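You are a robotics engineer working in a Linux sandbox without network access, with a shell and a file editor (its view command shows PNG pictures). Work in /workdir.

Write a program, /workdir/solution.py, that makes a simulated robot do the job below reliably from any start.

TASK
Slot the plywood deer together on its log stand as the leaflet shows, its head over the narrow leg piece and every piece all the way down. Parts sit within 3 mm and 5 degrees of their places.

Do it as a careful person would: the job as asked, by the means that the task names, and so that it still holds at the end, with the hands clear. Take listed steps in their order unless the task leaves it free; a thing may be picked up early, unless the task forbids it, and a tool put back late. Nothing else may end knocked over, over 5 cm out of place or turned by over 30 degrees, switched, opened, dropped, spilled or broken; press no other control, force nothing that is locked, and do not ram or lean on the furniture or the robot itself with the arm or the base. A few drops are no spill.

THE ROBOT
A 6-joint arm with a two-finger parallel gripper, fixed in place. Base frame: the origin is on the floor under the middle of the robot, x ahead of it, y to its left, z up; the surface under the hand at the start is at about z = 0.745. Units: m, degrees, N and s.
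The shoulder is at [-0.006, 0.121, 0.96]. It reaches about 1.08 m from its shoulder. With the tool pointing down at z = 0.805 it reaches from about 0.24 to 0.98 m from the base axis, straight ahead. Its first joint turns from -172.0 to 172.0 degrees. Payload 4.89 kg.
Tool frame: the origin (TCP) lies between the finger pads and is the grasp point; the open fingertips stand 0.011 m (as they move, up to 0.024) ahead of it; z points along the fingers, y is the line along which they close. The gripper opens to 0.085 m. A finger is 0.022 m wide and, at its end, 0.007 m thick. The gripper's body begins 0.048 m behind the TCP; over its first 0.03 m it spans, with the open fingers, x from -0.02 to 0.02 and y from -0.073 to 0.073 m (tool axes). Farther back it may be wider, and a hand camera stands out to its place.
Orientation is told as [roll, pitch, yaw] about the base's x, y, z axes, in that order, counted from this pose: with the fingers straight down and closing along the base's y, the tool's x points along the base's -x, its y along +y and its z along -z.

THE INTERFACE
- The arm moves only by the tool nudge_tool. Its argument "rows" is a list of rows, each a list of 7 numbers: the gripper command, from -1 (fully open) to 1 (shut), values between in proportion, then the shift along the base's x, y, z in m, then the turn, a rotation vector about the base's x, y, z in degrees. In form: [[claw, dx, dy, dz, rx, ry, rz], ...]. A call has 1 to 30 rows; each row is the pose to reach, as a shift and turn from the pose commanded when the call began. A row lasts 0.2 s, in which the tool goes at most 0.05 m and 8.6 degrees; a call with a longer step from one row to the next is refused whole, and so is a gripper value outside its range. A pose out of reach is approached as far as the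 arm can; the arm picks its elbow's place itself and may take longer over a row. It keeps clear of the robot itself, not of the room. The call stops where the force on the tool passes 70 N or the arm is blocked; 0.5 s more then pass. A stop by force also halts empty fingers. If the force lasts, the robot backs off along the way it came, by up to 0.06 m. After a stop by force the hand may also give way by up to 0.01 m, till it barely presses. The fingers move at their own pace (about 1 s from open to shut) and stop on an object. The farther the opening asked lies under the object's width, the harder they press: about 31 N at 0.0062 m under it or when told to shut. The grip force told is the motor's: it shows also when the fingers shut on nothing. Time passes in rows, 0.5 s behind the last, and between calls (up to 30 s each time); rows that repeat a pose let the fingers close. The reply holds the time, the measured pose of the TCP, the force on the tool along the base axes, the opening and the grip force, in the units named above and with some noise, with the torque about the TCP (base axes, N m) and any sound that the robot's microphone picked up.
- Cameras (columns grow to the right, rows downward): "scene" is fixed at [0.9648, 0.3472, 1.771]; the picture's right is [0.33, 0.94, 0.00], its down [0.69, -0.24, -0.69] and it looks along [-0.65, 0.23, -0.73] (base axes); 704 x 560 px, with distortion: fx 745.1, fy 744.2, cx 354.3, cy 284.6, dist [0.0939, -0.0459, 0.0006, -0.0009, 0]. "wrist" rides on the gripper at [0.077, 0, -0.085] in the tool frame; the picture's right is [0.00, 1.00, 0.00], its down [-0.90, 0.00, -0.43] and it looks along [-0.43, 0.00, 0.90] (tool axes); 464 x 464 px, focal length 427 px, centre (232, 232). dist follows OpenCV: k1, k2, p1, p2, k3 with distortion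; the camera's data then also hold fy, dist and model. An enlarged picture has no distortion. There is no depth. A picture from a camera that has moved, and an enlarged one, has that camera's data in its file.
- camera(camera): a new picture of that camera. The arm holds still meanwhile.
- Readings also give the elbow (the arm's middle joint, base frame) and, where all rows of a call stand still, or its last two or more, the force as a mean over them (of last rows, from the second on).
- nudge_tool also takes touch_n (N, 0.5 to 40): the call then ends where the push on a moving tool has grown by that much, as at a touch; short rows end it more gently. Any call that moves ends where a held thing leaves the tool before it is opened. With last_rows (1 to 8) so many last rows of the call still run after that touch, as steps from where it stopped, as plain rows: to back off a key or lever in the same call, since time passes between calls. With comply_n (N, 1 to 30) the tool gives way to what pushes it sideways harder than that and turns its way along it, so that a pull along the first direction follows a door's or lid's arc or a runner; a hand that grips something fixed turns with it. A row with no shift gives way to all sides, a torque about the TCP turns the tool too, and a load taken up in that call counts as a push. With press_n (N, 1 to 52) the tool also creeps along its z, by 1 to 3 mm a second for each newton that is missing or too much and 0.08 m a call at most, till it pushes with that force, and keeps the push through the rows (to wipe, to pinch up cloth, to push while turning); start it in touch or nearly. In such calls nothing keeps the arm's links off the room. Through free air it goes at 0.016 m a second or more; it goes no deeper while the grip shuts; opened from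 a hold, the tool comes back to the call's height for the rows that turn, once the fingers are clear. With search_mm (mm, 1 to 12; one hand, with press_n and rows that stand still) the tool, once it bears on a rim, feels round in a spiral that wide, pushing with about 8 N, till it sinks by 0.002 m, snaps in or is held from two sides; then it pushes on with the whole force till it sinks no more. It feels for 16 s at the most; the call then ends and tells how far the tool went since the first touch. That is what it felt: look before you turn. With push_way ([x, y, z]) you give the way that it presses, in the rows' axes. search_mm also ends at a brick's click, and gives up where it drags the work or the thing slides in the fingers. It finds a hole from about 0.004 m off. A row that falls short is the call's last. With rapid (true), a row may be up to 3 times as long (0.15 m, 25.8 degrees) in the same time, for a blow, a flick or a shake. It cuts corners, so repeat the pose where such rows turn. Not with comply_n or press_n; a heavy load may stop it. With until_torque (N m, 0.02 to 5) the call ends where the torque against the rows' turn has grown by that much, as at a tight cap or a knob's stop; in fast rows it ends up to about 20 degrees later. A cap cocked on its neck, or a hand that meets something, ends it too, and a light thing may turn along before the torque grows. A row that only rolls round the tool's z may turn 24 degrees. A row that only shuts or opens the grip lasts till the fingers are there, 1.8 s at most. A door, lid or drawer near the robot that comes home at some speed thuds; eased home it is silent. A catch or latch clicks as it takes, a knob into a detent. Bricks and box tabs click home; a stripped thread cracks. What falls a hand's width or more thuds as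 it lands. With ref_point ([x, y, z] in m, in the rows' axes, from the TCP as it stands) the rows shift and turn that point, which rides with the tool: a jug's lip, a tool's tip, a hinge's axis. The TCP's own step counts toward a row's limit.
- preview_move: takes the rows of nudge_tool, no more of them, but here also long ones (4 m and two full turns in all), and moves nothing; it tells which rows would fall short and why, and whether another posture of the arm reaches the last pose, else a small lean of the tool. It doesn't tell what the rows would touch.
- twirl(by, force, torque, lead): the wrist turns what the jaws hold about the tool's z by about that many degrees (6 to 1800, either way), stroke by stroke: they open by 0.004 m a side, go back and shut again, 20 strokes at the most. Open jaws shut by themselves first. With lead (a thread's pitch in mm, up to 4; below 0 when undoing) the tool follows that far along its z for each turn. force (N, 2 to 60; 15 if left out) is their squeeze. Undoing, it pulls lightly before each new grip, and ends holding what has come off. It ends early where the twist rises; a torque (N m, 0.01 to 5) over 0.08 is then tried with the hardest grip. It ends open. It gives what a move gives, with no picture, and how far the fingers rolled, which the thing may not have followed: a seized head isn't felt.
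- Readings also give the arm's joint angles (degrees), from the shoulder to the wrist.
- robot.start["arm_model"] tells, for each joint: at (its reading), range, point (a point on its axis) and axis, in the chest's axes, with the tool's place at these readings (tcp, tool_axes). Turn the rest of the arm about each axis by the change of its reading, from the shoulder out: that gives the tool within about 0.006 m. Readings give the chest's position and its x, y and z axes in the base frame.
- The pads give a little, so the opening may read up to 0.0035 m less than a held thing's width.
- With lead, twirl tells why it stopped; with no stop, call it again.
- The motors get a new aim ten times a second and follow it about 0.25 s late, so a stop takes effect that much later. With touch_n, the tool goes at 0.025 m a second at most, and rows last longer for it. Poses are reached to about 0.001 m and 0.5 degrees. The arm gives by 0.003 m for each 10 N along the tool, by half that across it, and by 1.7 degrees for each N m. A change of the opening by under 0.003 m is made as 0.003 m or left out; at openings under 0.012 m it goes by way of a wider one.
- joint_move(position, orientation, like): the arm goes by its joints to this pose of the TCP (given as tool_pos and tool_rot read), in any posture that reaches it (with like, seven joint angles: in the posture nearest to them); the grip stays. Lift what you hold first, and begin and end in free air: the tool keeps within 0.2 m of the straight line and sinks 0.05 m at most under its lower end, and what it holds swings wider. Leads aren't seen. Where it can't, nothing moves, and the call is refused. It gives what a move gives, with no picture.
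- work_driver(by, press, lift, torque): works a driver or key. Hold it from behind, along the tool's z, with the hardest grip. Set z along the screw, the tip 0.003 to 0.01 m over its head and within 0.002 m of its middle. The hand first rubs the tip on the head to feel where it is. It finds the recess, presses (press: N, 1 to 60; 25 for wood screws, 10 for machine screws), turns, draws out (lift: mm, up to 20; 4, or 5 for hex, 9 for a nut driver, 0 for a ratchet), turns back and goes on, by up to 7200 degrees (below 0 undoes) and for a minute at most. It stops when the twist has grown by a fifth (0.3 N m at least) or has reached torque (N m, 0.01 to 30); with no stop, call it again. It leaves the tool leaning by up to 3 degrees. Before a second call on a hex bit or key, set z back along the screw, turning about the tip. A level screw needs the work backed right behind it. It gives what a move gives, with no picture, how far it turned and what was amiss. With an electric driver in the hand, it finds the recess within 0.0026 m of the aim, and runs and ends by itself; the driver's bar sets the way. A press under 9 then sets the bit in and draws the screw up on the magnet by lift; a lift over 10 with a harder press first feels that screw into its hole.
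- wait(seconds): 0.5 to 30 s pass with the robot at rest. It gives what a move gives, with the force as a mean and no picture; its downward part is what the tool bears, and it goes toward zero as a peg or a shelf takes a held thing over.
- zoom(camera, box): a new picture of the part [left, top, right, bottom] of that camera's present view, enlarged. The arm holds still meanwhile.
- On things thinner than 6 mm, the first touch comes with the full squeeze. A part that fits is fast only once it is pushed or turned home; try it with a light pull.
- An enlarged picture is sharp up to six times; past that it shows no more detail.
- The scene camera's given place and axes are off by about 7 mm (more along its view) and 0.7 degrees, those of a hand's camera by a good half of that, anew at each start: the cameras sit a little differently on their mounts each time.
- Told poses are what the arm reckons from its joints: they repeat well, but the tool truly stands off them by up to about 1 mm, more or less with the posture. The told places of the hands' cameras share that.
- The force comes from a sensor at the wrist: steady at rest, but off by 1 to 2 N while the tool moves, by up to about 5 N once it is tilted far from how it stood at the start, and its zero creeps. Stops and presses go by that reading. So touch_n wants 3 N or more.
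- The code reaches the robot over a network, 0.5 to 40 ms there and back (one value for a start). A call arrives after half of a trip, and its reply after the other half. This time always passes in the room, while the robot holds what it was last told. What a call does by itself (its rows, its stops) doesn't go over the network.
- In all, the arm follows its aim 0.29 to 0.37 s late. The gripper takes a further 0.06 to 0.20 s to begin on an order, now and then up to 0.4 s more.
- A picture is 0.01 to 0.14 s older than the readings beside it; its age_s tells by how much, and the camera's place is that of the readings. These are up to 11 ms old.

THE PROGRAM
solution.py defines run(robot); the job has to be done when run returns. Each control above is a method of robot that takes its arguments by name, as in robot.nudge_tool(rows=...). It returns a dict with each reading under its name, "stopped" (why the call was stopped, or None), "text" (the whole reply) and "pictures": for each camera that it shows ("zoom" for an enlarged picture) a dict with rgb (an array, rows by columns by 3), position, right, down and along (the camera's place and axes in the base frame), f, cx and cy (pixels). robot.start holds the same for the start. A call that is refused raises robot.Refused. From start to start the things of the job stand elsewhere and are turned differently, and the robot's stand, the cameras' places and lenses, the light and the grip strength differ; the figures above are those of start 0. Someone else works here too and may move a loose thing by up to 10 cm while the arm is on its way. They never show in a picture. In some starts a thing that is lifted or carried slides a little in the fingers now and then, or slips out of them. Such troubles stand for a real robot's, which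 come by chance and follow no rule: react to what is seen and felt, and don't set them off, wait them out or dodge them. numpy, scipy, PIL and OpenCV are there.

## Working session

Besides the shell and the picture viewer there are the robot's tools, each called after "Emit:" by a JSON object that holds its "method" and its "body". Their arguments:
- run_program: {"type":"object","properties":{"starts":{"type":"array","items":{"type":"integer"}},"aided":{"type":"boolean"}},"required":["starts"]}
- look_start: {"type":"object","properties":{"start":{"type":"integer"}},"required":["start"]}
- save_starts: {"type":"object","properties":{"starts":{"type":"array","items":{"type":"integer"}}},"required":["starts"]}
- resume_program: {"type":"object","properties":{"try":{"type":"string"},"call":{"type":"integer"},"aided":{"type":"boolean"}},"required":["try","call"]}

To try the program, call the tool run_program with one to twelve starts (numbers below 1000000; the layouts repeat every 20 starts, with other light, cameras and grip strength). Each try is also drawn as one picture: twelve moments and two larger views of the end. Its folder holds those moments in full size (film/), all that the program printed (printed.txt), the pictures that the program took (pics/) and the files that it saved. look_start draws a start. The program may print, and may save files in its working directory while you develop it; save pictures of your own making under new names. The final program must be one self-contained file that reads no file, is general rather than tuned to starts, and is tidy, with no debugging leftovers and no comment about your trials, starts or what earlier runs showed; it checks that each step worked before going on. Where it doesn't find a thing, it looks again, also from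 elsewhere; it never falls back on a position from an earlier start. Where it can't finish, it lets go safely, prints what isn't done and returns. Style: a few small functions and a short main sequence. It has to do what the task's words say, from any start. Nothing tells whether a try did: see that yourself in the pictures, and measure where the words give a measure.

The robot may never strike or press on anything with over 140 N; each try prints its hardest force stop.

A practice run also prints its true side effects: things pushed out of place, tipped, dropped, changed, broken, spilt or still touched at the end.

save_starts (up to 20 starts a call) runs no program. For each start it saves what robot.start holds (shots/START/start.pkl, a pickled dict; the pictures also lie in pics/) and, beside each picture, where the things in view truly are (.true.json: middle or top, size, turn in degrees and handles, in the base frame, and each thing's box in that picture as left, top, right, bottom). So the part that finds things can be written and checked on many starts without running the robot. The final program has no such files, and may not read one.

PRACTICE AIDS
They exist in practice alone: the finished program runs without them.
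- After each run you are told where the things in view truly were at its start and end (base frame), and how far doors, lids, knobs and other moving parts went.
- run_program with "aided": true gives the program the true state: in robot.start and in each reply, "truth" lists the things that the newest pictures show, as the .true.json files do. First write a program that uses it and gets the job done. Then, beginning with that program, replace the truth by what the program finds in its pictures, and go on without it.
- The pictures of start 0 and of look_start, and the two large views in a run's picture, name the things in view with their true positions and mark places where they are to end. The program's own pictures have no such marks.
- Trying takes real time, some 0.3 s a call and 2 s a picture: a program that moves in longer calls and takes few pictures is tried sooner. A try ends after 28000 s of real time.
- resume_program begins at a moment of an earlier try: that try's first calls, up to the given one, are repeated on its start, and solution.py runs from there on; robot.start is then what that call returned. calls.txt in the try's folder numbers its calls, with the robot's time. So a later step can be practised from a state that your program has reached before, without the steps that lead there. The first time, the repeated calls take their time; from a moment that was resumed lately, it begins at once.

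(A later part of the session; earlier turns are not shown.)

```bash
cd /workdir; cat dev/src/a_model.py dev/src/b_vision.py
```

```text
"""Slots the plywood deer together on its log stand.

Things are found by laying models of their edges on the camera pictures. Each piece is picked up,
measured in the hand over its slot, lowered by touch, let go and measured again.
Lengths are in mm, angles in degrees, poses are 4x4 frames, and a solid is a (plate, frame) pair.
"""
from contextlib import suppress
from functools import lru_cache
from itertools import compress, product
from statistics import harmonic_mean

import cv2
import numpy as np
from numpy.linalg import inv, norm
from scipy.ndimage import map_coordinates
from scipy.spatial import KDTree
from scipy.spatial.transform import Rotation

X, Y, Z = np.eye(3)
ORIGIN = np.eye(4)


class Trouble(Exception):
    """A step did not work."""


class Lost(Exception):
    """A thing cannot be found or got at."""


# ---------------------------------------------------------------- geometry

def pose(at=(0, 0, 0), turn=(0, 0, 0)):
    frame = np.eye(4)
    frame[:3, :3] = Rotation.from_rotvec(turn, degrees=True).as_matrix()
    frame[:3, 3] = at
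    return frame


def turn_of(frame):
    return Rotation.from_matrix(frame[:3, :3]).as_rotvec(degrees=True)


def apply(frame, points):
    return points @ frame[:3, :3].T + frame[:3, 3]


def unit(v):
    return v / np.maximum(norm(v, axis=-1, keepdims=True), 1e-9)


def raised(frame, height):
    return pose(height * Z) @ frame


def carried(frame, solids):
    return [(plate, frame @ own) for plate, own in solids]


def close(a, b, distance, angle):
    return norm(a[:3, 3] - b[:3, 3]) < distance and norm(turn_of(a @ inv(b))) < angle


def grid(*axes):
    return np.stack(np.meshgrid(*axes, indexing="ij"), -1).reshape(-1, len(axes)).astype(float)


def spread(reach, step):
    return np.arange(-(reach // step), reach // step + 1) * step


def mirrored(half):
    return half + [(-x, z) for x, z in reversed(half) if x]


def rectangle(x0, x1, z0, z1):
    return [(x0, z0), (x1, z0), (x1, z1), (x0, z1)]


def along(outline, step):
    """Points along a closed outline in the x-z plane, and the outline's direction at each."""
    points, ways = [], []
    corners = np.insert(np.array(outline, float), 1, 0, axis=1)
    for a, b in zip(corners, np.roll(corners, -1, 0)):
        count = int(norm(b - a) / step + 0.5)
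        points += [a + (b - a) * (k + 0.5) / count for k in range(count)]
        ways += [unit(b - a)] * count
    return np.array(points), np.array(ways)


class Plate:
    """A flat solid: a counter-clockwise outline in its x-z plane, with a thickness along y."""

    def __init__(self, outline, thick=6.0, step=1.0):
        self.half = thick / 2
        self.corners = np.insert(np.array(outline, float), 1, 0, axis=1)
        self.sides = np.roll(self.corners, -1, 0) - self.corners
        self.rim, self.ways = along(outline, step)
        self.hull = np.concatenate([self.corners + y * Y for y in (-self.half, self.half)])
        self.low, self.high = self.hull.min(0), self.hull.max(0)
        self.middle = (self.low + self.high) / 2
        across, _, up = [np.arange(a, b, 5 * step) for a, b in zip(self.low + (1.3, 0, 1.9), self.high)]
        face = grid(across, [0], up)
        face, ring = face[self.hides(face, 1e6 * Y)], np.concatenate([self.rim[::3], self.corners])
        layers = np.linspace(-self.half, self.half, int(thick / 7) + 2)
        self.cloud = np.concatenate([face + self.half * Y, face - self.half * Y, *(ring + y * Y for y in layers)])
        self.marks, self.blot = self.cloud, 3.5 * step  # it shows no edges farther than blot from these points

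    def edges(self, eye):
        """Points on the edges turned to the eye, their directions, and which way is lighter (0: unknown)."""
        out = np.cross(Y, self.ways)
        side_seen = np.sum(out * (eye - self.rim), 1) > 0
        found = []
        for s in (-1, 1):
            face_seen = s * eye[1] > self.half + 0.05 * norm(eye)
            lighter = (-out if face_seen else s * Y) * side_seen[:, None]
            keep = side_seen | face_seen
            points = self.rim + 0.02 * out + s * self.half * Y
            found.append((points[keep], self.ways[keep], lighter[keep]))
        out = unit(np.cross(Y, self.sides))
        side_seen = np.sum(out * (eye - self.corners), 1) > 0
        keep = side_seen != np.roll(side_seen, 1)
        bulge = unit(out + np.roll(out, 1, 0))[keep]
        for y in np.linspace(-0.7, 0.7, 6) * self.half:
            found.append((self.corners[keep] + 0.02 * bulge + y * Y, np.tile(Y, (len(bulge), 1)), bulge))
        return [np.concatenate(column) for column in zip(*found)]

    def hides(self, points, eye):
        """Whether the plate lies between each point and the eye."""
        def cross(a, b):
            return a[..., 0] * b[..., 2] - a[..., 2] * b[..., 0]
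        ray = eye - points + 1e-7
        slab = (np.array([[-1], [1]]) * (self.half - 0.005) - points[:, 1]) / ray[:, 1]
        enter, leave = np.clip(np.sort(slab, 0), 0, 1)[:, :, None]
        gap, slant = self.corners - points[:, None], cross(ray[:, None], self.sides) + 1e-12
        t, s = cross(gap, self.sides) / slant, cross(gap, ray[:, None]) / slant
        ahead = (s >= 0) & (s < 1) & (t > enter)
        return (leave > enter)[:, 0] & ((ahead.sum(1) % 2 == 1) | (ahead & (t < leave)).any(1))


def box(x0, x1, y0, y1, z0, z1):
    return Plate(rectangle(x0, x1, z0, z1), abs(y1 - y0)), pose((y0 + y1) / 2 * Y)


def cloud_of(solids):
    return np.concatenate([apply(frame, plate.cloud) for plate, frame in solids])


def hull_of(solids):
    return np.concatenate([apply(frame, plate.hull) for plate, frame in solids])


def lowest(solids):
    return hull_of(solids)[:, 2].min()


def clashes(solids, points, margin):
    """Whether any of the points lies in the box round one of the solids."""
    for plate, frame in solids:
        local = apply(inv(frame), points)
        if np.all((local > plate.low - margin) & (local < plate.high + margin), 1).any():
            return True
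    return False


# ---------------------------------------------------------------- the hand and the kit

DOWN, ABOUT, FLAT = pose(turn=180 * Y), pose(turn=180 * Z), pose(turn=90 * X)
PAD, FULL_OPENING = 11, 85


def fingertip(gap):
    """How far the fingertips stand ahead of the tool's origin at this opening."""
    return 24.2 - (gap / 2 - 4) ** 2 / 112


@lru_cache(None)
def hand(gap):
    """The hand as boxes in the tool frame; the first six are the fingers."""
    tip, g, solids = fingertip(gap), gap / 2, []
    for s in (-1, 1):
        solids += [box(-PAD, PAD, s * g, s * (g + 7), tip - 38, tip),
                   box(-7, 7, s * (g + 7), s * (g + 13), tip - 42, tip - 5),
                   box(-14, 14, s * g, s * (g + 32), tip - 58, tip - 40)]
    return solids + [box(-19, 19, -73, 73, -92, tip - 55), box(-38, 38, -40, 40, -150, -92),
                     box(60, 95, -15, 15, -115, -80), box(35, 70, -15, 15, -125, -100),
                     box(-56, 0, -20, 20, -115, -72), box(-50, 45, -45, 45, -300, -150)]


def face_grips(x, z):
    """Grips on the two faces, from above, as (tool in the piece's frame, width held)."""
    leans = (0, -12, 12, -24, 24, -45, 45, -70, 70, -100, 100, -130, 130, -160, 160, 180)
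    return [(pose((x, 0, z), lean * Y) @ DOWN @ pose(-fingertip(6) * Z), 6) for lean in leans]


def edge_grips(x, z, slant, width):
    """Grips across the edges, for a piece that lies on a face; the pads reach nearly to its underside."""
    grips = []
    for lean, side in product((45, 35, 55, 0, 20, -20, -45), (1, -1)):
        tool = pose(turn=slant * Y) @ pose(turn=side * (lean - 90) * X) @ DOWN @ pose(turn=90 * Z)
        corner = np.array([x, -2.2 * side, z])
        uphill = np.sign(round(side * tool[1, 0], 3)) * tool[:3, 0]
        tool[:3, 3] = corner + PAD * uphill - fingertip(width) * tool[:3, 2]
        grips.append((tool, width))
    return grips


class Piece(Plate):
    """A piece, with its seat in the stand's frame, how far its slots overlap there, and its holder's length."""

    def __init__(self, name, outline, seat, lap, holder, grips, pinches):
        super().__init__(outline)
        self.name, self.lap, self.size = name, lap, norm(self.high - self.low)
        self.marks, self.blot = np.concatenate([self.rim + self.half * Y, self.rim - self.half * Y]), 1.5
        self.crosswise = bool(self.middle[0] == 0)
        self.seats = [pose(seat, yaw * Z) for yaw in ((90, -90) if self.crosswise else (0,))]
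        self.holder = Plate(rectangle(-holder / 2, holder / 2, 0, 10), 23)
        grips = [g for at in grips for g in face_grips(*at)] + [g for at in pinches for g in edge_grips(*at)]
        self.grips = [(tool @ flip, width) for tool, width in grips for flip in (ORIGIN, ABOUT)]
        self.lifts = [(tool, width) for tool, width in self.grips if width > 6][:4]  # these stand it up from flat


class Slab(Plate):
    """A solid that lies flat and is known by outlines on its top, which are lighter outside than inside."""

    def __init__(self, outline, thick, drawn, step):
        super().__init__(outline, thick, step)
        self.rim, self.ways = [np.concatenate(column) for column in zip(*(along(line, step) for line in drawn))]
        ring, layers = along(outline, 3 * step)[0], np.linspace(-self.half, self.half, 5)
        self.marks = np.concatenate([self.rim + self.half * Y, *(ring + y * Y for y in layers)])

    def edges(self, eye):
        return self.rim + self.half * Y, self.ways, np.cross(Y, self.ways)


BOARD_SIZE, BOARD_TOP, BOARD_THICK = np.array([740, 310]), 754, 9
BOARD_RIM = rectangle(-370, 370, -155, 155)
BOARD = (Slab(BOARD_RIM, 6, [BOARD_RIM], 2), raised(FLAT, -6))
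LABEL = (Plate(rectangle(-50, 50, -12, 12), 1, step=2), pose((0, -132, -3)) @ FLAT)
LEAFLET = (Plate(rectangle(-420, 420, 0, 290), 2, step=4), pose((0, 178, -9), -15 * X))

# The stand's bark is ragged, so it is known by its slots: the short one is on the +x side.
BARK = [(72 * np.cos(angle), 72 * np.sin(angle)) for angle in np.arange(24) * np.pi / 12]
SLOTS = [rectangle(30.8, 37.2, -22.3, 22.3), rectangle(-37.2, -30.8, -27.3, 27.3)]
LOG = (Slab(BARK, 24.8, SLOTS, 1), raised(FLAT, 12.4))

NARROW = Piece("narrow leg piece", mirrored([
    (0, 40), (7, 36), (11, 22), (11, 0), (22, 0), (22, 66), (16, 78), (5.2, 78), (3.2, 75), (3.2, 62)]),
    seat=(34, 0, 12), lap=14, holder=52, grips=[(0, 35), (14, 45), (-14, 45)],
    pinches=[(0, 45, 0, 44), (0, 60, 0, 44), (0, 32, 0, 44), (0, 12, 0, 44), (16.5, 9, 0, 11), (-16.5, 9, 0, 11),
             (14, 39, 90, 78), (-14, 39, 90, 78)])
WIDE = Piece("wide leg piece", mirrored([
    (0, 40), (9, 36), (16, 22), (16, 0), (27, 0), (27, 30), (29, 56), (26, 69), (17, 78), (5.2, 78), (3.2, 75),
    (3.2, 62)]),
    seat=(-34, 0, 12), lap=14, holder=62, grips=[(0, 35), (18, 45), (-18, 45)],
    pinches=[(0, 55, 0, 58), (0, 24, 0, 54), (0, 10, 0, 54), (21.5, 9, 0, 11), (-21.5, 9, 0, 11),
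             (16.5, 39, 90, 78), (-16.5, 39, 90, 78)])
BODY = Piece("body", [
    (-54, 0), (-39.2, 0), (-37.2, 3), (-37.2, 16), (-30.8, 16), (-30.8, 3), (-28.8, 0), (28.8, 0), (30.8, 3),
    (30.8, 16), (37.2, 16), (37.2, 3), (39.2, 0), (44, 0), (55, 7), (62, 22), (68, 48), (90, 51), (94, 55.5),
    (92, 60), (72, 73), (66, 75), (61.7, 75), (60.2, 72.7), (60.2, 63), (53.8, 63), (53.8, 72.7), (52.3, 75),
    (48, 75), (44, 68), (42, 44), (36, 34), (26, 32), (-47.3, 32), (-48.8, 29.7), (-48.8, 22), (-55.2, 22),
    (-55.2, 29.7), (-56.7, 32), (-60, 32), (-65, 24), (-64, 10)],
    seat=(0, 0, 58), lap=32, holder=79, grips=[(12, 14), (-15, 14), (55, 40)],
    pinches=[(68.6, 57.6, 4.8, 51), (12, 16, 90, 32), (-15, 16, 90, 32), (-44, 16, 90, 32)])
ANTLERS = Piece("antlers", mirrored([
    (3.2, 10), (3.2, 2.3), (4.7, 0), (12, 0), (14, 12), (26, 13), (34, 22), (23, 23), (14, 20), (17, 31), (27, 35),
    (36, 44), (33, 48), (24, 41), (28, 58), (23, 60), (17, 43), (13, 53), (8, 51), (11, 37), (6, 25), (0, 24)]),
    seat=(57, 0, 111), lap=22, holder=41, grips=[(0, 24.5), (20, 22), (-20, 22)],
    pinches=[(0, 44, 0, 72), (0, 22, 0, 68), (0, 0, 0, 27), (17.5, 30, 90, 60), (-17.5, 30, 90, 60)])
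TAIL = Piece("tail", mirrored([
    (3.2, 9), (3.2, 2.3), (4.7, 0), (10, 0), (13, 12), (12, 23), (7, 33), (0, 39)]),
    seat=(-52, 0, 71), lap=19, holder=31, grips=[(0, 21.5)],
    pinches=[(0, 17.5, 0, 25.5), (0, 12, 0, 26), (0, 19.5, 90, 39)])
PIECES = [NARROW, WIDE, BODY, ANTLERS, TAIL]
# ---------------------------------------------------------------- seeing

LIGHTNESS = np.float32([1.3, 0.3, 0])  # the burnt edges differ most from the faces in red
UNKNOWN = 0.2  # the evidence for an edge that is hidden or off the picture


class View:
    """A picture, its camera, and the solids of the robot that may stand in the way."""

    def __init__(self, picture, blocks=()):
        self.rgb = picture["rgb"].astype(np.float32)
        self.size = np.array(self.rgb.shape[1::-1])
        self.f, self.centre = picture["f"], np.array([picture["cx"], picture["cy"]]) - 0.5
        self.camera = pose(1000 * np.array(picture["position"]))
        axes = np.stack([picture["right"], picture["down"], picture["along"]], 1)
        self.camera[:3, :3] = Rotation.from_matrix(axes).as_matrix()
        self.blocks, self.slopes = list(blocks), {}

    def project(self, points, camera=None):
        local = apply(inv(self.camera if camera is None else camera), points)
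        return self.centre + self.f * local[..., :2] / np.maximum(local[..., 2:], 1)

    def scale(self, points):
        return self.f / norm(points - self.camera[:3, 3], axis=-1)

    def gradients(self, blur):
        if blur not in self.slopes:
            soft = cv2.GaussianBlur(self.rgb, (0, 0), blur)
            self.slopes[blur] = np.array([cv2.Sobel(soft, -1, *way, scale=blur / 8) for way in ((1, 0), (0, 1))])
        return self.slopes[blur]

    def edges(self, parts, others, every=1):
        """The parts' unhidden edge points, their pixels, the way across the edge and its expected sign."""
        eye, found = self.camera[:3, 3], []
        for plate, frame in parts:
            points, ways, lighter = [column[::every] for column in plate.edges(apply(inv(frame), eye))]
            found.append((apply(frame, points), ways @ frame[:3, :3].T, lighter @ frame[:3, :3].T))
        points, ways, lighter = [np.concatenate(column) for column in zip(*found)]
        keep = np.abs(np.sum(ways * unit(eye - points), 1)) < 0.985
        for plate, frame in parts + others:
            keep[keep] = ~plate.hides(apply(inv(frame), points[keep]), apply(inv(frame), eye))
        points, pixels = points[keep], self.project(points[keep])
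        across = unit(self.project(points + ways[keep]) - pixels)[:, ::-1] * (1, -1)
        return points, pixels, across, np.sign(np.sum((self.project(points + lighter[keep]) - pixels) * across, 1))

    def trace(self, parts, others, reach):
        """Pairs each visible model point with the best picture edge within reach across it."""
        points, pixels, across, sign = self.edges(parts, others + self.blocks)
        inside = np.all((pixels > 4) & (pixels < self.size - 5), 1)
        points, pixels, across, sign = points[inside], pixels[inside], across[inside], sign[inside, None]
        if not len(points):
            return points, pixels, across, inside[inside]
        span = max(reach * np.median(self.scale(points)), 2.5)
        steps = np.linspace(-span, span, 41)
        lines = (pixels[:, None] + steps[:, None] * across[:, None]).astype(np.float32)
        gx, gy = [cv2.remap(g, lines, None, cv2.INTER_CUBIC) for g in self.gradients(max(1, int(span / 10)))]
        nx, ny = across.T[:, :, None, None]
        slope, skew = gx * nx + gy * ny, norm(gx * ny - gy * nx, axis=2)
        strength = np.where(sign == 0, norm(slope, axis=2), sign * (slope @ LIGHTNESS))
        before, here, after = strength[:, :-2], strength[:, 1:-1], strength[:, 2:]
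        peak = (here >= before) & (here > after) & (here > np.maximum(4, 2 * skew[:, 1:-1]))
        merit = peak * np.sqrt(np.abs(here)) * (1 - 0.6 * np.abs(steps[1:-1]) / span)
        shift = steps[1:-1] + span / 40 * (before - after) / np.minimum(before - 2 * here + after, -1e-6)
        shift = shift[np.arange(len(points)), merit.argmax(1)]
        return points, pixels + shift[:, None] * across, across, peak.any(1)

    def unexplained(self, known):
        """1 at each pixel, but 0 where the known solids may show edges."""
        mask = np.ones(self.rgb.shape[:2], np.float32)
        for plate, frame in known:
            points = apply(frame, plate.marks)
            pixels, radii = np.clip(self.project(points), -999, 9999), plate.blot * self.scale(points) + 1
            for pixel, radius in zip(np.rint(pixels).astype(int).tolist(), np.rint(radii).astype(int).tolist()):
                cv2.circle(mask, pixel, radius, 0, -1)
        return mask

    def strays(self, known, points, radius):
        """How dense the sharp edges that belong to none of the known solids are round each point."""
        sharp = np.clip(norm(self.gradients(1), axis=0).max(2) / 10 - 1, 0, 1) * self.unexplained(known + self.blocks)
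        mass = cv2.GaussianBlur(sharp, (0, 0), radius * np.median(self.scale(points)), borderType=cv2.BORDER_CONSTANT)
        return map_coordinates(mass, self.project(points).T[::-1], order=1)

    def evidence(self, reach, known):
        """How strong an edge lies within reach (pixels) of each pixel, for 16 directions; signed, then unsigned."""
        mask = self.unexplained(known)
        gx, gy = self.gradients(max(1, int(reach / 3))) * mask[..., None]
        signed, unsigned = [], []
        disc = cv2.getStructuringElement(cv2.MORPH_ELLIPSE, (2 * int(reach) + 1,) * 2)
        for angle in np.arange(16) * np.pi / 8:
            nx, ny = float(np.cos(angle)), float(np.sin(angle))
            slope, skew = gx * nx + gy * ny, norm(gx * ny - gy * nx, axis=2)
            signed.append(slope @ LIGHTNESS - 2 * skew)
            unsigned.append(norm(slope, axis=2) - 2 * skew)
        maps = [cv2.dilate(np.clip((strength - 5) / 30, 0, 1), disc) for strength in signed + unsigned]
        maps = np.array([np.maximum(cv2.GaussianBlur(m, (0, 0), reach / 2), UNKNOWN * (1 - mask)) for m in maps])
        maps[:, [0, -1]] = maps[:, :, [0, -1]] = UNKNOWN
        return maps


def settle(errors, state, slack, reach):
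    """The state that makes the errors small, heeding outliers less and less, and straying little beyond the slack."""
    error = np.concatenate(errors(state))
    jacobian = np.stack([np.concatenate(errors(state + d)) - error for d in 1e-3 * np.eye(len(state))], 1) / 1e-3
    for width in (0.6, 0.4, 0.3, 0.2, 0.2):
        weighted = jacobian.T / ((width * reach) ** 2 + error ** 2) / 6
        step = np.linalg.solve(weighted @ jacobian + np.diag(slack ** -2), weighted @ error + state / slack ** 2)
        state, error = state - step, error - jacobian @ step
    return state


def fit(parts, frame, slack, views, others=(), reaches=(3, 1.5, 0.8, 0.4), mount_slack=()):
    """Moves a rigid group of solids until its edges lie on the pictures' edges.

    slack is how far it may be off along and about its own axes; with mount_slack the cameras move too.
    Gives the frame and the share of its edges that the pictures bear out; of three or more, the worst is left out.
    """
    slack, told = np.array([*slack, *mount_slack], float), [view.camera for view in views]
    state = np.zeros(len(slack))

    def cameras(x):
        return [camera @ pose(x[6:9], x[9:]) for camera in told] if mount_slack else told

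    def errors(x):
        moved = frame @ pose(x[:3], x[3:6]) @ inv(now)
        return [(np.sum((view.project(apply(moved, points), camera) - pixels) * across, 1) / view.scale(points))[seen]
                for view, camera, (points, pixels, across, seen) in zip(views, cameras(x), traces)]

    for reach in reaches:
        now = frame @ pose(state[:3], state[3:6])
        traces = [view.trace(carried(now, parts), list(others), reach) for view in views]
        state = settle(errors, state, slack, reach)
        for view, camera in zip(views, cameras(state)):
            view.camera = camera
    shares = []
    for view, error, (points, *_) in zip(views, errors(state), traces):
        tolerance = max(0.8 * reaches[-1], 0.8 / view.scale(now[:3, 3]))
        shares.append((np.sum(np.abs(error) < tolerance) + 0.1) / max(len(points), 40))
    return frame @ pose(state[:3], state[3:6]), harmonic_mean(sorted(shares)[len(views) > 2:])


def support(view, parts, frames, shifts, step, others, known):
    """How well the picture bears out each frame moved by each shift; edges that overlap in it count once."""
    cell, every = step * view.scale(frames[0][:3, 3]), 1 + sum(len(plate.rim) for plate, _ in parts) // 70
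    maps, back = view.evidence(max(1.5, 0.6 * cell), list(known)) - UNKNOWN, inv(view.camera)
    offsets, scores = (shifts @ back[:3, :3].T).T.astype(np.float32)[:, None], []
    for frame in frames:
        points, pixels, across, sign = view.edges(carried(frame, parts), list(others), every)
        way = np.round(np.arctan2(across[:, 1], across[:, 0]) * 8 / np.pi) + 8 * (sign < 0)
        kind = (way % 16 + 16 * (sign == 0)).astype(np.int32)[:, None]
        x, y, z = apply(back, points).T.astype(np.float32)[:, :, None] + offsets
        column, row = [np.clip(float(view.f) * v / z + float(c + 0.5), 0, n - 1).astype(np.int32)
                       for v, c, n in zip((x, y), view.centre, view.size.tolist())]
        _, group, sizes = np.unique(pixels // cell @ (1e4, 4) + way % 8 // 2, return_inverse=True, return_counts=True)
        found = maps.ravel()[(kind * maps.shape[1] + row) * maps.shape[2] + column]
        scores.append(np.float32(1 / sizes[group]) @ found)
    return np.array(scores)


def search(parts, frames, shifts, views, step, count=8, others=(), known=()):
    """The likeliest poses among all the frames moved by all the shifts, which lie a step apart."""
    scores, best = sum(support(view, parts, frames, shifts, step, others, known) for view in views), []
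    for index in np.argsort(-scores, axis=None)[:250 * count]:
        frame = pose(shifts[index % len(shifts)]) @ frames[index // len(shifts)]
        if not any(close(frame, other, 2.1 * step, 4 * step) for other in best):
            best.append(frame)
        if len(best) == count:
            break
    return best


def best_fit(parts, guesses, *how):
    return max((fit(parts, guess, *how) for guess in guesses), key=lambda found: found[1])


def locate(parts, frames, shifts, views, step, slack, others=(), count=8):
    """Searches, then fits the likeliest poses; gives the best frame and its share."""
    guesses = search(parts, frames, shifts, views, step, count, known=others)
    return best_fit(parts, guesses, slack, views, others, (step, step / 2, step / 4, max(step / 8, 0.4)))


def read_slots(view, stand):
    """The bare stand's frame, centred on its two dark slots and turned so that the shorter one is at +x."""
    steps, dark = spread(40, 1), []
    for x in (34, -34):
        pixels = view.project(apply(stand, grid(x + spread(9, 1), steps, [25])))
        light = map_coordinates(view.rgb.sum(2), pixels.T[::-1], order=1).reshape(-1, len(steps))
        dark.append(steps[light[6:-6].min(0) < 0.55 * np.minimum(light[0], light[-1])])
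    if abs(len(dark[0]) - len(dark[1])) < 4:
        raise Trouble("the stand's slots cannot be told apart")
    return stand @ pose(np.concatenate(dark).mean() * Y) @ (ORIGIN if len(dark[0]) < len(dark[1]) else ABOUT)


def spot_board(view, middle):
    """The frame of the cool-coloured board on the warm table, y away from the robot, and the warmest spot on it."""
    soft, cell = cv2.GaussianBlur(view.rgb, (0, 0), 1.5), 5
    warmth = np.clip((soft[..., 0] - soft[..., 2]) / (soft.sum(2) + 30), -0.05, 0.15)
    axis = spread(1300, cell)
    ground, best = grid(axis, axis, [0]), (-np.inf,)
    too_far = norm(ground, axis=1).reshape(len(axis), -1) > 950
    for yaw in range(0, 180, 3):
        frame = pose((*middle[:2], BOARD_TOP), yaw * Z)
        pixels = view.project(apply(frame, ground)).reshape(len(axis), -1, 2).astype(np.float32)
        plan = cv2.remap(np.dstack([warmth, np.ones_like(warmth)]), pixels, None, cv2.INTER_LINEAR)
        inner, outer = [cv2.boxFilter(plan, -1, (BOARD_SIZE[::-1] + rim) // cell, normalize=False) for rim in (0, 60)]
        contrast = (outer - inner)[..., 0] / ((outer - inner)[..., 1] + 600) - inner[..., 0] / (inner[..., 1] + 1)
        contrast[too_far | (inner[..., 1] < 0.7 * BOARD_SIZE.prod() / cell ** 2)] = -1
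        if contrast.max() > best[0]:
            spot = ground[contrast.argmax()]
            inland = np.all(np.abs(ground - spot)[:, :2] <= BOARD_SIZE / 2 - 65, 1)
            blobs = np.where(inland, cv2.blur(plan[..., 0], (22, 22)).ravel(), -1)
            best = contrast.max(), frame @ pose(spot), apply(frame, ground[blobs.argmax()])
    contrast, board, blob = best
    if contrast < 0.025:
        return None, None
    return board if board[:3, 1] @ (board[:3, 3] - middle) > 0 else board @ ABOUT, blob
```

```bash
cd /workdir; cat dev/src/c_arm.py; sed -n 1,300p dev/src/d_job.py
```

```text
# ---------------------------------------------------------------- the arm

class Arm:
    """Moves the tool, keeping track of the pose last commanded and of whether the fingers hold something."""
    UPPER, FORE, SIDEWAYS, WRIST, HAND = 425, 392, 134, 100, 242

    def __init__(self, robot):
        self.robot, self.claw, self.holding = robot, -1.0, 0
        self.shoulder = 1000 * np.add(robot.start["chest position"], robot.start["arm_model"]["point"][0])
        self.read(robot.start)
        self.commanded = self.tool

    def read(self, reply):
        self.tool = pose(1000 * np.array(reply["tool_pos"]))
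        self.tool[:3, :3] = Rotation.from_euler("xyz", reply["tool_rot"], degrees=True).as_matrix() @ DOWN[:3, :3]
        self.gap, self.load = round(1000 * reply["finger_gap"]), -reply["ft_force"][2]

    def bearing(self, point):
        return np.degrees(np.arctan2(*(point - self.shoulder)[1::-1]))

    def wrist_joints(self, tool):
        """Where the wrist's joints would stand, or None if the pose is too far, too near or too twisted."""
        centre = apply(tool, -self.HAND * Z) - self.shoulder
        pan = np.arctan2(centre[1], centre[0]) - np.arcsin(min(self.SIDEWAYS / norm(centre[:2]), 1))
        axis = np.array([-np.sin(pan), np.cos(pan), 0])
        out = unit(np.cross(tool[:3, 2], axis))
        joints = np.array([centre - self.WRIST * out, centre - self.WRIST * out - self.SIDEWAYS * axis])
        span = norm(joints[1])
        if not 300 < span < self.UPPER + self.FORE - 5 or tool[:3, 0] @ out > 0.965 or tool[2, 2] > -0.5:
            return None
        bend = np.arccos((self.UPPER ** 2 + span ** 2 - self.FORE ** 2) / (2 * self.UPPER * span))
        return joints + self.shoulder if np.degrees(np.arcsin(joints[1, 2] / span) + bend) < 100 else None

    def coordinates(self, tool):
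        """Radius, bearing, height, lean and spin: straight lines in these keep the joints in range."""
        bearing = self.bearing(tool[:3, 3])
        lean = unit(np.cross(tool[:3, 2], Z)) * np.degrees(np.arccos(min(-tool[2, 2], 1)))
        spin = (turn_of(pose(turn=-lean) @ tool @ DOWN)[2] - bearing + 192) % 360 + bearing - 192
        return np.array([norm((tool[:3, 3] - self.shoulder)[:2]), bearing, tool[2, 3], *lean, spin])

    def path(self, start, goal, step):
        """Poses from start to goal, at most about a step apart, that begin and end gently."""
        a, b = self.coordinates(start), self.coordinates(goal)
        length = norm((b - a)[:3] * (1, np.radians(max(a[0], b[0])), 1))
        angle = norm((b - a)[3:6]) + abs(b[6] - a[6])
        count = int(1.6 * max(length / step, angle / min(step / 2, 7.5))) + 1
        frames = []
        for share in (1 - np.cos(np.pi * np.arange(1, count + 1) / count)) / 2:
            radius, bearing, height, *lean, spin = a + share * (b - a)
            at = apply(pose((*self.shoulder[:2], height), bearing * Z), radius * X)
            frames.append(pose(at, lean) @ pose(turn=spin * Z) @ DOWN)
        return frames

    def send(self, frames, **options):
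        """Runs one call; gives why it was stopped, if it was."""
        rows = [[self.claw, *(f - self.commanded)[:3, 3] / 1000, *turn_of(f @ inv(self.commanded))] for f in frames]
        reply = self.robot.nudge_tool(rows=np.array(rows).tolist(), **options)
        self.read(reply)
        # The tool lands a little off each aim, so the reckoning follows its readings only in part.
        error = inv(frames[-1]) @ self.tool
        self.commanded = frames[-1] @ pose(0.3 * error[:3, 3], 0.3 * turn_of(error))
        if reply["stopped"] or "out of reach" in reply["text"]:
            self.commanded = self.tool
        if self.holding and (self.gap < self.holding - 3.5 or "left the tool" in reply["text"]):
            self.holding = 0
            raise Trouble("it slipped out of the fingers")
        return reply["stopped"]

    def move(self, goal, step=40):
        frames = self.path(self.commanded, goal, step) + [goal]
        while frames:
            stretch, frames = frames[:21], frames[21:]
            if self.send(stretch) or not close(self.tool, stretch[-1], 6, 3):
                raise Trouble("the arm did not arrive")

    def unfold(self):
        """Takes the hand out to where it can turn without meeting the robot."""
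        outward = (self.tool[:3, 3] - self.shoulder) * (1, 1, 0)
        self.move(pose(unit(outward) * max(0, 500 - norm(outward))) @ self.tool)

    def swing(self, angle):
        self.move(pose(self.shoulder, angle * Z) @ pose(-self.shoulder) @ self.tool)

    def feel(self, goal):
        """Goes slowly to the goal, past whatever gives way, until something bears the tool."""
        for _ in range(8):
            before, frames = self.tool, self.path(self.commanded, goal, 4)[:29]
            self.send(frames + frames[-1:], touch_n=6)
            if close(self.tool, goal, 2, 2) or close(self.tool, before, 0.5, 2):
                return

    def feel_round(self):
        """Feels round on a rim until the held thing sinks in, and pushes it down."""
        self.send([self.commanded] * 3, press_n=8, search_mm=2, push_way=[0, 0, -1])
        self.commanded = self.tool

    def jaws(self, opening):
        self.claw, self.holding = 1 - 2 * min(opening / FULL_OPENING, 1), 0
        self.send([self.commanded] * 6)


# ---------------------------------------------------------------- the job

SURE, SEEN, POOR = 0.55, 0.4, 0.28  # shares of a model's edges that the pictures bear out
ON_BOARD, FREE = (4, 4, 0.5, 0.01, 0.01, 3), (4, 4, 3, 4, 4, 4)  # slacks for a fit
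HEADROOM, CLEARANCE, BEHIND = 88, 14, 40
YAWS = (90, -90, 0, 180, 60, -60, 120, -120, 30, -30, 150, -150)
MOST_STEPS = 30


def resting(piece, turn, spot):
    """The piece turned like that, its middle over the spot and its lowest corner level with it."""
    frame = pose(spot) @ turn @ pose(-piece.middle)
    return raised(frame, spot[2] - lowest([(piece, frame)]))


def sits(piece, frame, seats):
    """Whether the piece is all the way down in one of the seats."""
    return any(close(frame @ pose(piece.middle), seat @ pose(piece.middle), 2.2, 3) for seat in seats)


def all_turns(piece):
    """Every way in which the piece can be turned, to about 15 degrees."""
    for roll in range(0 if piece.crosswise else -90, 91, 15):
        yaws = np.linspace(0, 360, int(24 * np.cos(np.radians(roll))) + 1, endpoint=False)
        for yaw, pitch in product(yaws, range(0, 360, 15)):
            yield pose(turn=yaw * Z) @ pose(turn=roll * X) @ pose(turn=pitch * Y)


def resting_turns(piece):
    """Ways to set a piece down, with ranks: upright, flat with its top to the robot, on a side edge, upside down."""
    def standing(*pitches):
        return [pose(turn=yaw * Z) @ pose(turn=pitch * Y) for yaw, pitch in product(YAWS, pitches)]
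    flat = [pose(turn=(yaw - roll) * Z) @ pose(turn=roll * X) for roll, yaw in product((90, -90), (0, 30, -30))]
    return [(1, standing(0)), (4, flat), (2, standing(90, -90)), (3, standing(180))][:4 if piece.crosswise else 2]


class Job:
    def __init__(self, robot):
        self.robot, self.arm = robot, Arm(robot)
        self.cameras = {name: View(picture) for name, picture in robot.start["pictures"].items()}
        self.lens = inv(self.arm.tool) @ self.cameras["wrist"].camera
        self.mount = ORIGIN  # how the hand's camera truly sits, from where it is told to
        self.board = self.stand = None
        self.floor = BOARD_TOP
        self.fixtures = []   # the leaflet and the holders
        self.loose = {}      # piece: its frame
        self.fitted = []     # the pieces that are in their seats
        self.homes = {}      # piece: its frame in its holder
        self.last_seen = {}  # piece: its frame when it was last seen or let go
        self.held = []       # the piece in the hand, with its frame in the tool's
        self.tare = 0        # what the empty hand seemed to bear
        self.missed = []     # tool poses at which a grip failed

    # what stands where

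    def deer(self, *new):
        return [LOG] + [(piece, piece.seats[0]) for piece in [*self.fitted, *new]]

    def seats(self, piece):
        return [self.stand @ seat for seat in piece.seats]

    def things(self, but=None):
        deer = [] if self.stand is None else carried(self.stand, self.deer())
        return [solid for solid in [*self.fixtures, *self.loose.items(), *deer] if solid[0] is not but]

    def known(self):
        """Everything whose edges are to be expected in a picture."""
        return self.things() + carried(self.board, [BOARD, LABEL])

    def on_board(self, points, inset):
        return np.all(np.abs(apply(inv(self.board), points)[..., :2]) < BOARD_SIZE / 2 - inset, -1)

    def room(self, spot, points):
        """How far the things stay from the spot; the taller they are, the nearer they count."""
        return np.min(norm((points - spot)[:, :2], axis=1) - 0.5 * (points[:, 2] - self.floor))

    def free(self, tool, solids, points, margin, height=0):
        """Whether the arm reaches the pose with these solids clear of the points, and that high over the ground."""
        joints = self.arm.wrist_joints(tool)
        if joints is None:
            return False
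        corners = apply(tool, hull_of(solids))
        if np.any(corners[:, 2] < self.floor - BOARD_THICK * ~self.on_board(corners, -PAD) + max(height, margin)):
            return False
        near = points[np.all((points > corners.min(0) - 2 * margin) & (points < corners.max(0) + 2 * margin), 1)]
        return not clashes(carried(tool, solids), near, margin) and norm(points - joints[:, None], axis=2).min() > 75

    def travel(self, goal):
        """Goes up, across and down by the lowest free way; tells whether there was one."""
        arm, points, solids = self.arm, cloud_of(self.things()), hand(self.arm.gap) + self.held
        height = HEADROOM if norm((goal - arm.tool)[:2, 3]) > 30 else 0
        if not self.free(goal, solids, points, 2):
            return False
        for up, down in sorted(product((0, 20, 40, 60, 80, 105, 130, 160, 200), repeat=2), key=sum):
            start, end = raised(arm.tool, up), raised(goal, down)
            if (all(self.free(f, solids, points, 8, height) for f in (start, end))
                    and all(self.free(f, solids, points, 8, height) for f in arm.path(start, end, 25))
                    and all(self.free(f, solids, points, 2) for f in arm.path(end, goal, 20))):
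                for frame in compress((start, end, goal), (up, True, down)):
                    arm.move(frame, 30 if self.held else 40)
                return True
        return False

    # looking

    def snap(self, camera, target, radius):
        """An enlarged picture round the target."""
        wide, tool, solids = self.cameras[camera], self.arm.tool, hand(self.arm.gap)
        if camera == "wrist":
            wide.camera, solids = tool @ self.lens @ self.mount, solids[:7]
        half = np.clip(radius * wide.scale(target), wide.size.min() / 12, wide.size.min() / 2)
        middle = np.clip(wide.project(target), half, wide.size - half)
        reply = self.robot.zoom(camera=camera, box=np.rint([*middle - half, *middle + half]).astype(int).tolist())
        view = View(reply["pictures"]["zoom"], carried(tool, solids + self.held))
        if camera == "wrist":
            view.camera = view.camera @ self.mount
        return view

    def open_wide(self):
        """Takes the empty fingers out of the middle of the picture, where there is room."""
        arm, points = self.arm, cloud_of(self.things())
        if not self.held and arm.gap < FULL_OPENING - 3 and self.free(arm.tool, hand(FULL_OPENING), points, 10):
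            arm.jaws(FULL_OPENING)

    def look(self, target, turn, distance, radius, lean=15):
        """A picture of the target from the hand, seen from the robot's side turned by about that angle."""
        for back, swing, tilt in product((0, 60), (0, 25, -25, 60, -60, 120), (lean, 0, 30, -15)):
            tool = pose(turn=(self.arm.bearing(target) + turn + swing) * Z) @ pose(turn=-tilt * Y) @ DOWN
            tool[:3, 3] = target - apply(tool @ self.lens, (distance + back) * Z)
            if self.travel(tool):
                self.open_wide()
                return self.snap("wrist", target, radius)
        raise Trouble("there is no place to look from")

    def look_round(self, target, distance, radius, turns=(-32, 32), lean=15):
        """A picture from each of the turns, beginning at the end that is nearer to how the hand stands."""
        spin = self.arm.coordinates(self.arm.tool)[6] - self.arm.bearing(target)
        order = 1 if abs(turns[0] - spin) < abs(turns[-1] - spin) else -1
        return [self.look(target, turn, distance, radius, lean) for turn in turns[::order]][::order]

    def spots(self, *first):
        """Where to look for something: these places first, then all over the board."""
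        tiles = [(-215, 0), (215, 0), (0, 0), *product((-290, -100, 100, 290), (90, -110))]
        return [np.array([*spot[:2], self.floor]) for spot in [*first, *apply(self.board, np.insert(tiles, 2, 0, 1))]]

    def shifts(self, spot, reach, step, heights=(0,)):
        """Shifts from the spot that stay on this side of the leaflet, whose drawings look like the kit."""
        shifts = grid(spread(reach, step), spread(reach, step), heights)
        return shifts[apply(inv(self.board), spot + shifts)[:, 1] < BOARD_SIZE[1] / 2 + 15]

    def find_board(self):
        """Finds the board with the fixed camera, the arm swung aside if need be; gives where the stand seems to be."""
        for swing in (-30, 60, -30):
            view = View(self.robot.camera(camera="scene")["pictures"]["scene"])
            self.board, blob = spot_board(view, self.arm.shoulder)
            if self.board is not None:
                return blob
            self.arm.swing(swing)
        raise Lost("no sign of the kit's board")

    def find_stand(self, near):
        """Finds the stand with whatever is fitted to it, the way round that it was; gives the close picture."""
        heading = 0 if self.stand is None else turn_of(self.stand)[2]
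        slack = ON_BOARD if self.homes else (4, 4, 8, 0.01, 0.01, 3)
        for spot in self.spots(near):
            views = [self.look(spot + 20 * Z, 0, 360, 200, lean=0)]
            frames = [pose(spot, (heading + yaw) * Z) for yaw in spread(88, 8)]
            frame, share = locate(self.deer(), frames, self.shifts(spot, 140, 4), views, 4, slack)
            if share > SEEN:
                views = [self.look(apply(frame, 26 * Z), 0, 260, 100 if self.fitted else 75, lean=0)]
                frame, share = locate(self.deer(), [frame], grid(spread(12, 2), spread(12, 2), [0]), views, 5, slack)
                if share > SURE:
                    self.stand = frame
                    return views
        raise (Lost if self.homes else Trouble)("no sign of the stand")

    def calibrate(self, views):
        """Finds how the hand's camera truly sits, and the stand with it, from pictures taken all round."""
        slack, mount_slack, reaches = (6, 6, 4, 0.01, 0.01, 3), (4, 4, 4, 0.5, 0.5, 0.5), (8, 5, 3, 1.5, 0.8, 0.4)
        for turn, lean in ((35, 10), (85, 0), (-35, 15), (-85, -12)):
            views.append(self.look(apply(self.stand, 26 * Z), turn, 220, 60, lean))
            told = views[0].camera
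            stand, share = fit([LOG], self.stand, slack, views, (), reaches, mount_slack)
            if share < SEEN:
                raise Trouble("the pictures of the stand do not agree")
            self.stand, self.mount = stand, self.mount @ inv(told) @ views[0].camera
        self.floor = self.stand[2, 3]

    def watch_deer(self, *new):
        """Measures where the stand is now; gives the pictures, and whether they show it."""
        views = self.look_round(apply(self.stand, (42 + 12 * len(self.fitted)) * Z), 280, 110)
        frames = [self.stand @ pose(turn=yaw * Z) for yaw in spread(12, 4)]
        parts, shifts = self.deer(*new), grid(spread(30, 3), spread(30, 3), [0])
        guesses = [self.stand] + search(parts, frames, shifts, views, 3, count=2)
        stand, share = best_fit(parts, guesses, (3, 3, 0.1, 0.01, 0.01, 2), views)
        if share > POOR:
            self.stand = stand
        return views, share > POOR

    def note(self, piece, frame, views):
        """Measures the piece near that frame; notes and tells whether the pictures bear it out."""
        holder = [] if self.homes else [(piece.holder, frame)]
        frame, share = fit([(piece, ORIGIN)], frame, FREE, views, self.things() + holder, (6, 3, 1.5, 0.8, 0.4))
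        if share > SURE:
            self.loose[piece] = frame
        return share > SURE

    def inspect(self, piece, frame):
        return self.note(piece, frame, self.look_round(apply(frame, piece.middle), 240, piece.size / 2 + 15))

    def find_upright(self, piece, spot, views):
        frames = [resting(piece, pose(turn=yaw * Z), spot) for yaw in range(0, 180 if piece.crosswise else 360, 10)]
        frame, share = locate([(piece, ORIGIN)], frames, self.shifts(spot, 150, 5), views, 5, FREE, self.things())
        return share > POOR and self.inspect(piece, frame)

    def odds(self, piece, points, views):
        """How likely it is that a piece lies round each of the points."""
        strays = [view.strays(self.known(), points, piece.size / 4) for view in views]
        return np.exp(np.log(np.add(strays, 0.004)).mean(0))

    def find_fallen(self, piece, spot):
        """Finds what is out of place near the spot, looks at that closely, and tries the piece on it in every way."""
        step, turns = piece.size / 25 + 2, (-75, 0, 75)
        points = spot + self.shifts(spot, 170, step, np.arange(-5, 175, step))
        odds = self.odds(piece, points, self.look_round(spot + 20 * Z, 380, 220, turns, lean=0))
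        odds *= np.exp(-(norm((points - spot)[:, :2], axis=1) / 200) ** 2)
        for _ in range(2):
            if odds.max() < 0.012:
                break
            target = points[odds.argmax()]
            near = norm(points - target, axis=1) < piece.size / 2 + 45
            views = self.look_round(target, 280, piece.size / 2 + 50, turns, lean=0)
            shifts = points[near][np.argsort(-odds[near] * self.odds(piece, points[near], views))[:800]] - target
            frames = [pose(target) @ turn @ pose(-piece.middle) for turn in all_turns(piece)]
            frame, share = locate([(piece, ORIGIN)], frames, shifts, views, step, FREE, self.known(), count=30)
            if self.note(piece, frame, views) or share > SEEN and self.inspect(piece, frame):
                return True
            odds[near] = 0
        return False

    def find_again(self, piece):
        """Looks where the piece was let go or would have dropped into, then round that place, then further afield."""
        frame = self.last_seen[piece]
        if norm((frame - self.stand)[:2, 3]) < 130:
            self.watch_deer()
        places = [place for place in [*self.seats(piece), self.homes[piece]]
                  if close(raised(place, (frame - place)[2, 3]), frame, 20, 60)]
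        if lowest([(piece, frame)]) < self.floor + 30:
            places.append(frame)
        if any(self.inspect(piece, place) for place in places):
            return
        if not any(self.find_fallen(piece, spot) for spot in self.spots(apply(frame, piece.middle))):
            raise Lost(f"no sign of the {piece.name}")

    def survey(self):
        """Looks over the board until it has seen all the pieces standing; gives the wide pictures."""
        missing, taken = PIECES, []
        for spot in self.spots():
            views = self.look_round(spot + 20 * Z, 380, 220)
            missing = [piece for piece in missing if not self.find_upright(piece, spot, views)]
            taken += views
            if not missing:
                break
        return taken

    def measure_board(self, views):
        frames = [self.board @ pose(turn=yaw * Z) for yaw in spread(4, 2)]
        shifts = grid(spread(60, 6), spread(48, 6), [0]) @ self.board[:3, :3].T
        board, share = locate([BOARD], frames, shifts, views, 6, ON_BOARD, carried(self.stand, [LOG]), count=3)
        if share > POOR:
            self.board = board

    def take_stock(self):
        """Finds the board, the stand and the pieces."""
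        blob = self.find_board()
        self.stand, self.fixtures, self.loose = None, carried(self.board, [LEAFLET]), {}
        self.arm.unfold()
        views = self.find_stand(blob)
        self.stand = read_slots(views[0], self.stand)
        self.calibrate(views)
        self.measure_board(self.survey())
        self.fixtures = carried(self.board, [LEAFLET]) + [(piece.holder, frame) for piece, frame in self.loose.items()]
        self.homes = {piece: self.loose.get(piece, raised(self.board, 50)) for piece in PIECES}
        self.last_seen = dict(self.homes)

    # planning

    def rests(self, piece):
        """Free places on the board to set the piece down, as (rank, frame)."""
        points, spots = cloud_of(self.things(piece)), apply(self.board, grid(spread(300, 50), spread(100, 50), [0]))
        room = np.array([norm(points[:, :2] - spot[:2], axis=1).min() for spot in spots]) - piece.size / 2
        stretch = np.abs(norm(spots - self.arm.shoulder, axis=1) - 680)
        spots = spots[np.argsort(0.02 * stretch - np.minimum(room, 25))[:8]]
        return [(rank, resting(piece, pose(turn=self.arm.bearing(spot) * Z) @ turn, (*spot[:2], self.floor)))
                for rank, turns in resting_turns(piece) for spot, turn in product(spots, turns)]

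    def fresh(self, tool):
        return not any(close(tool, tried, 4, 8) for tried in self.missed)

    def clear_above(self, tool, solids, points):
```

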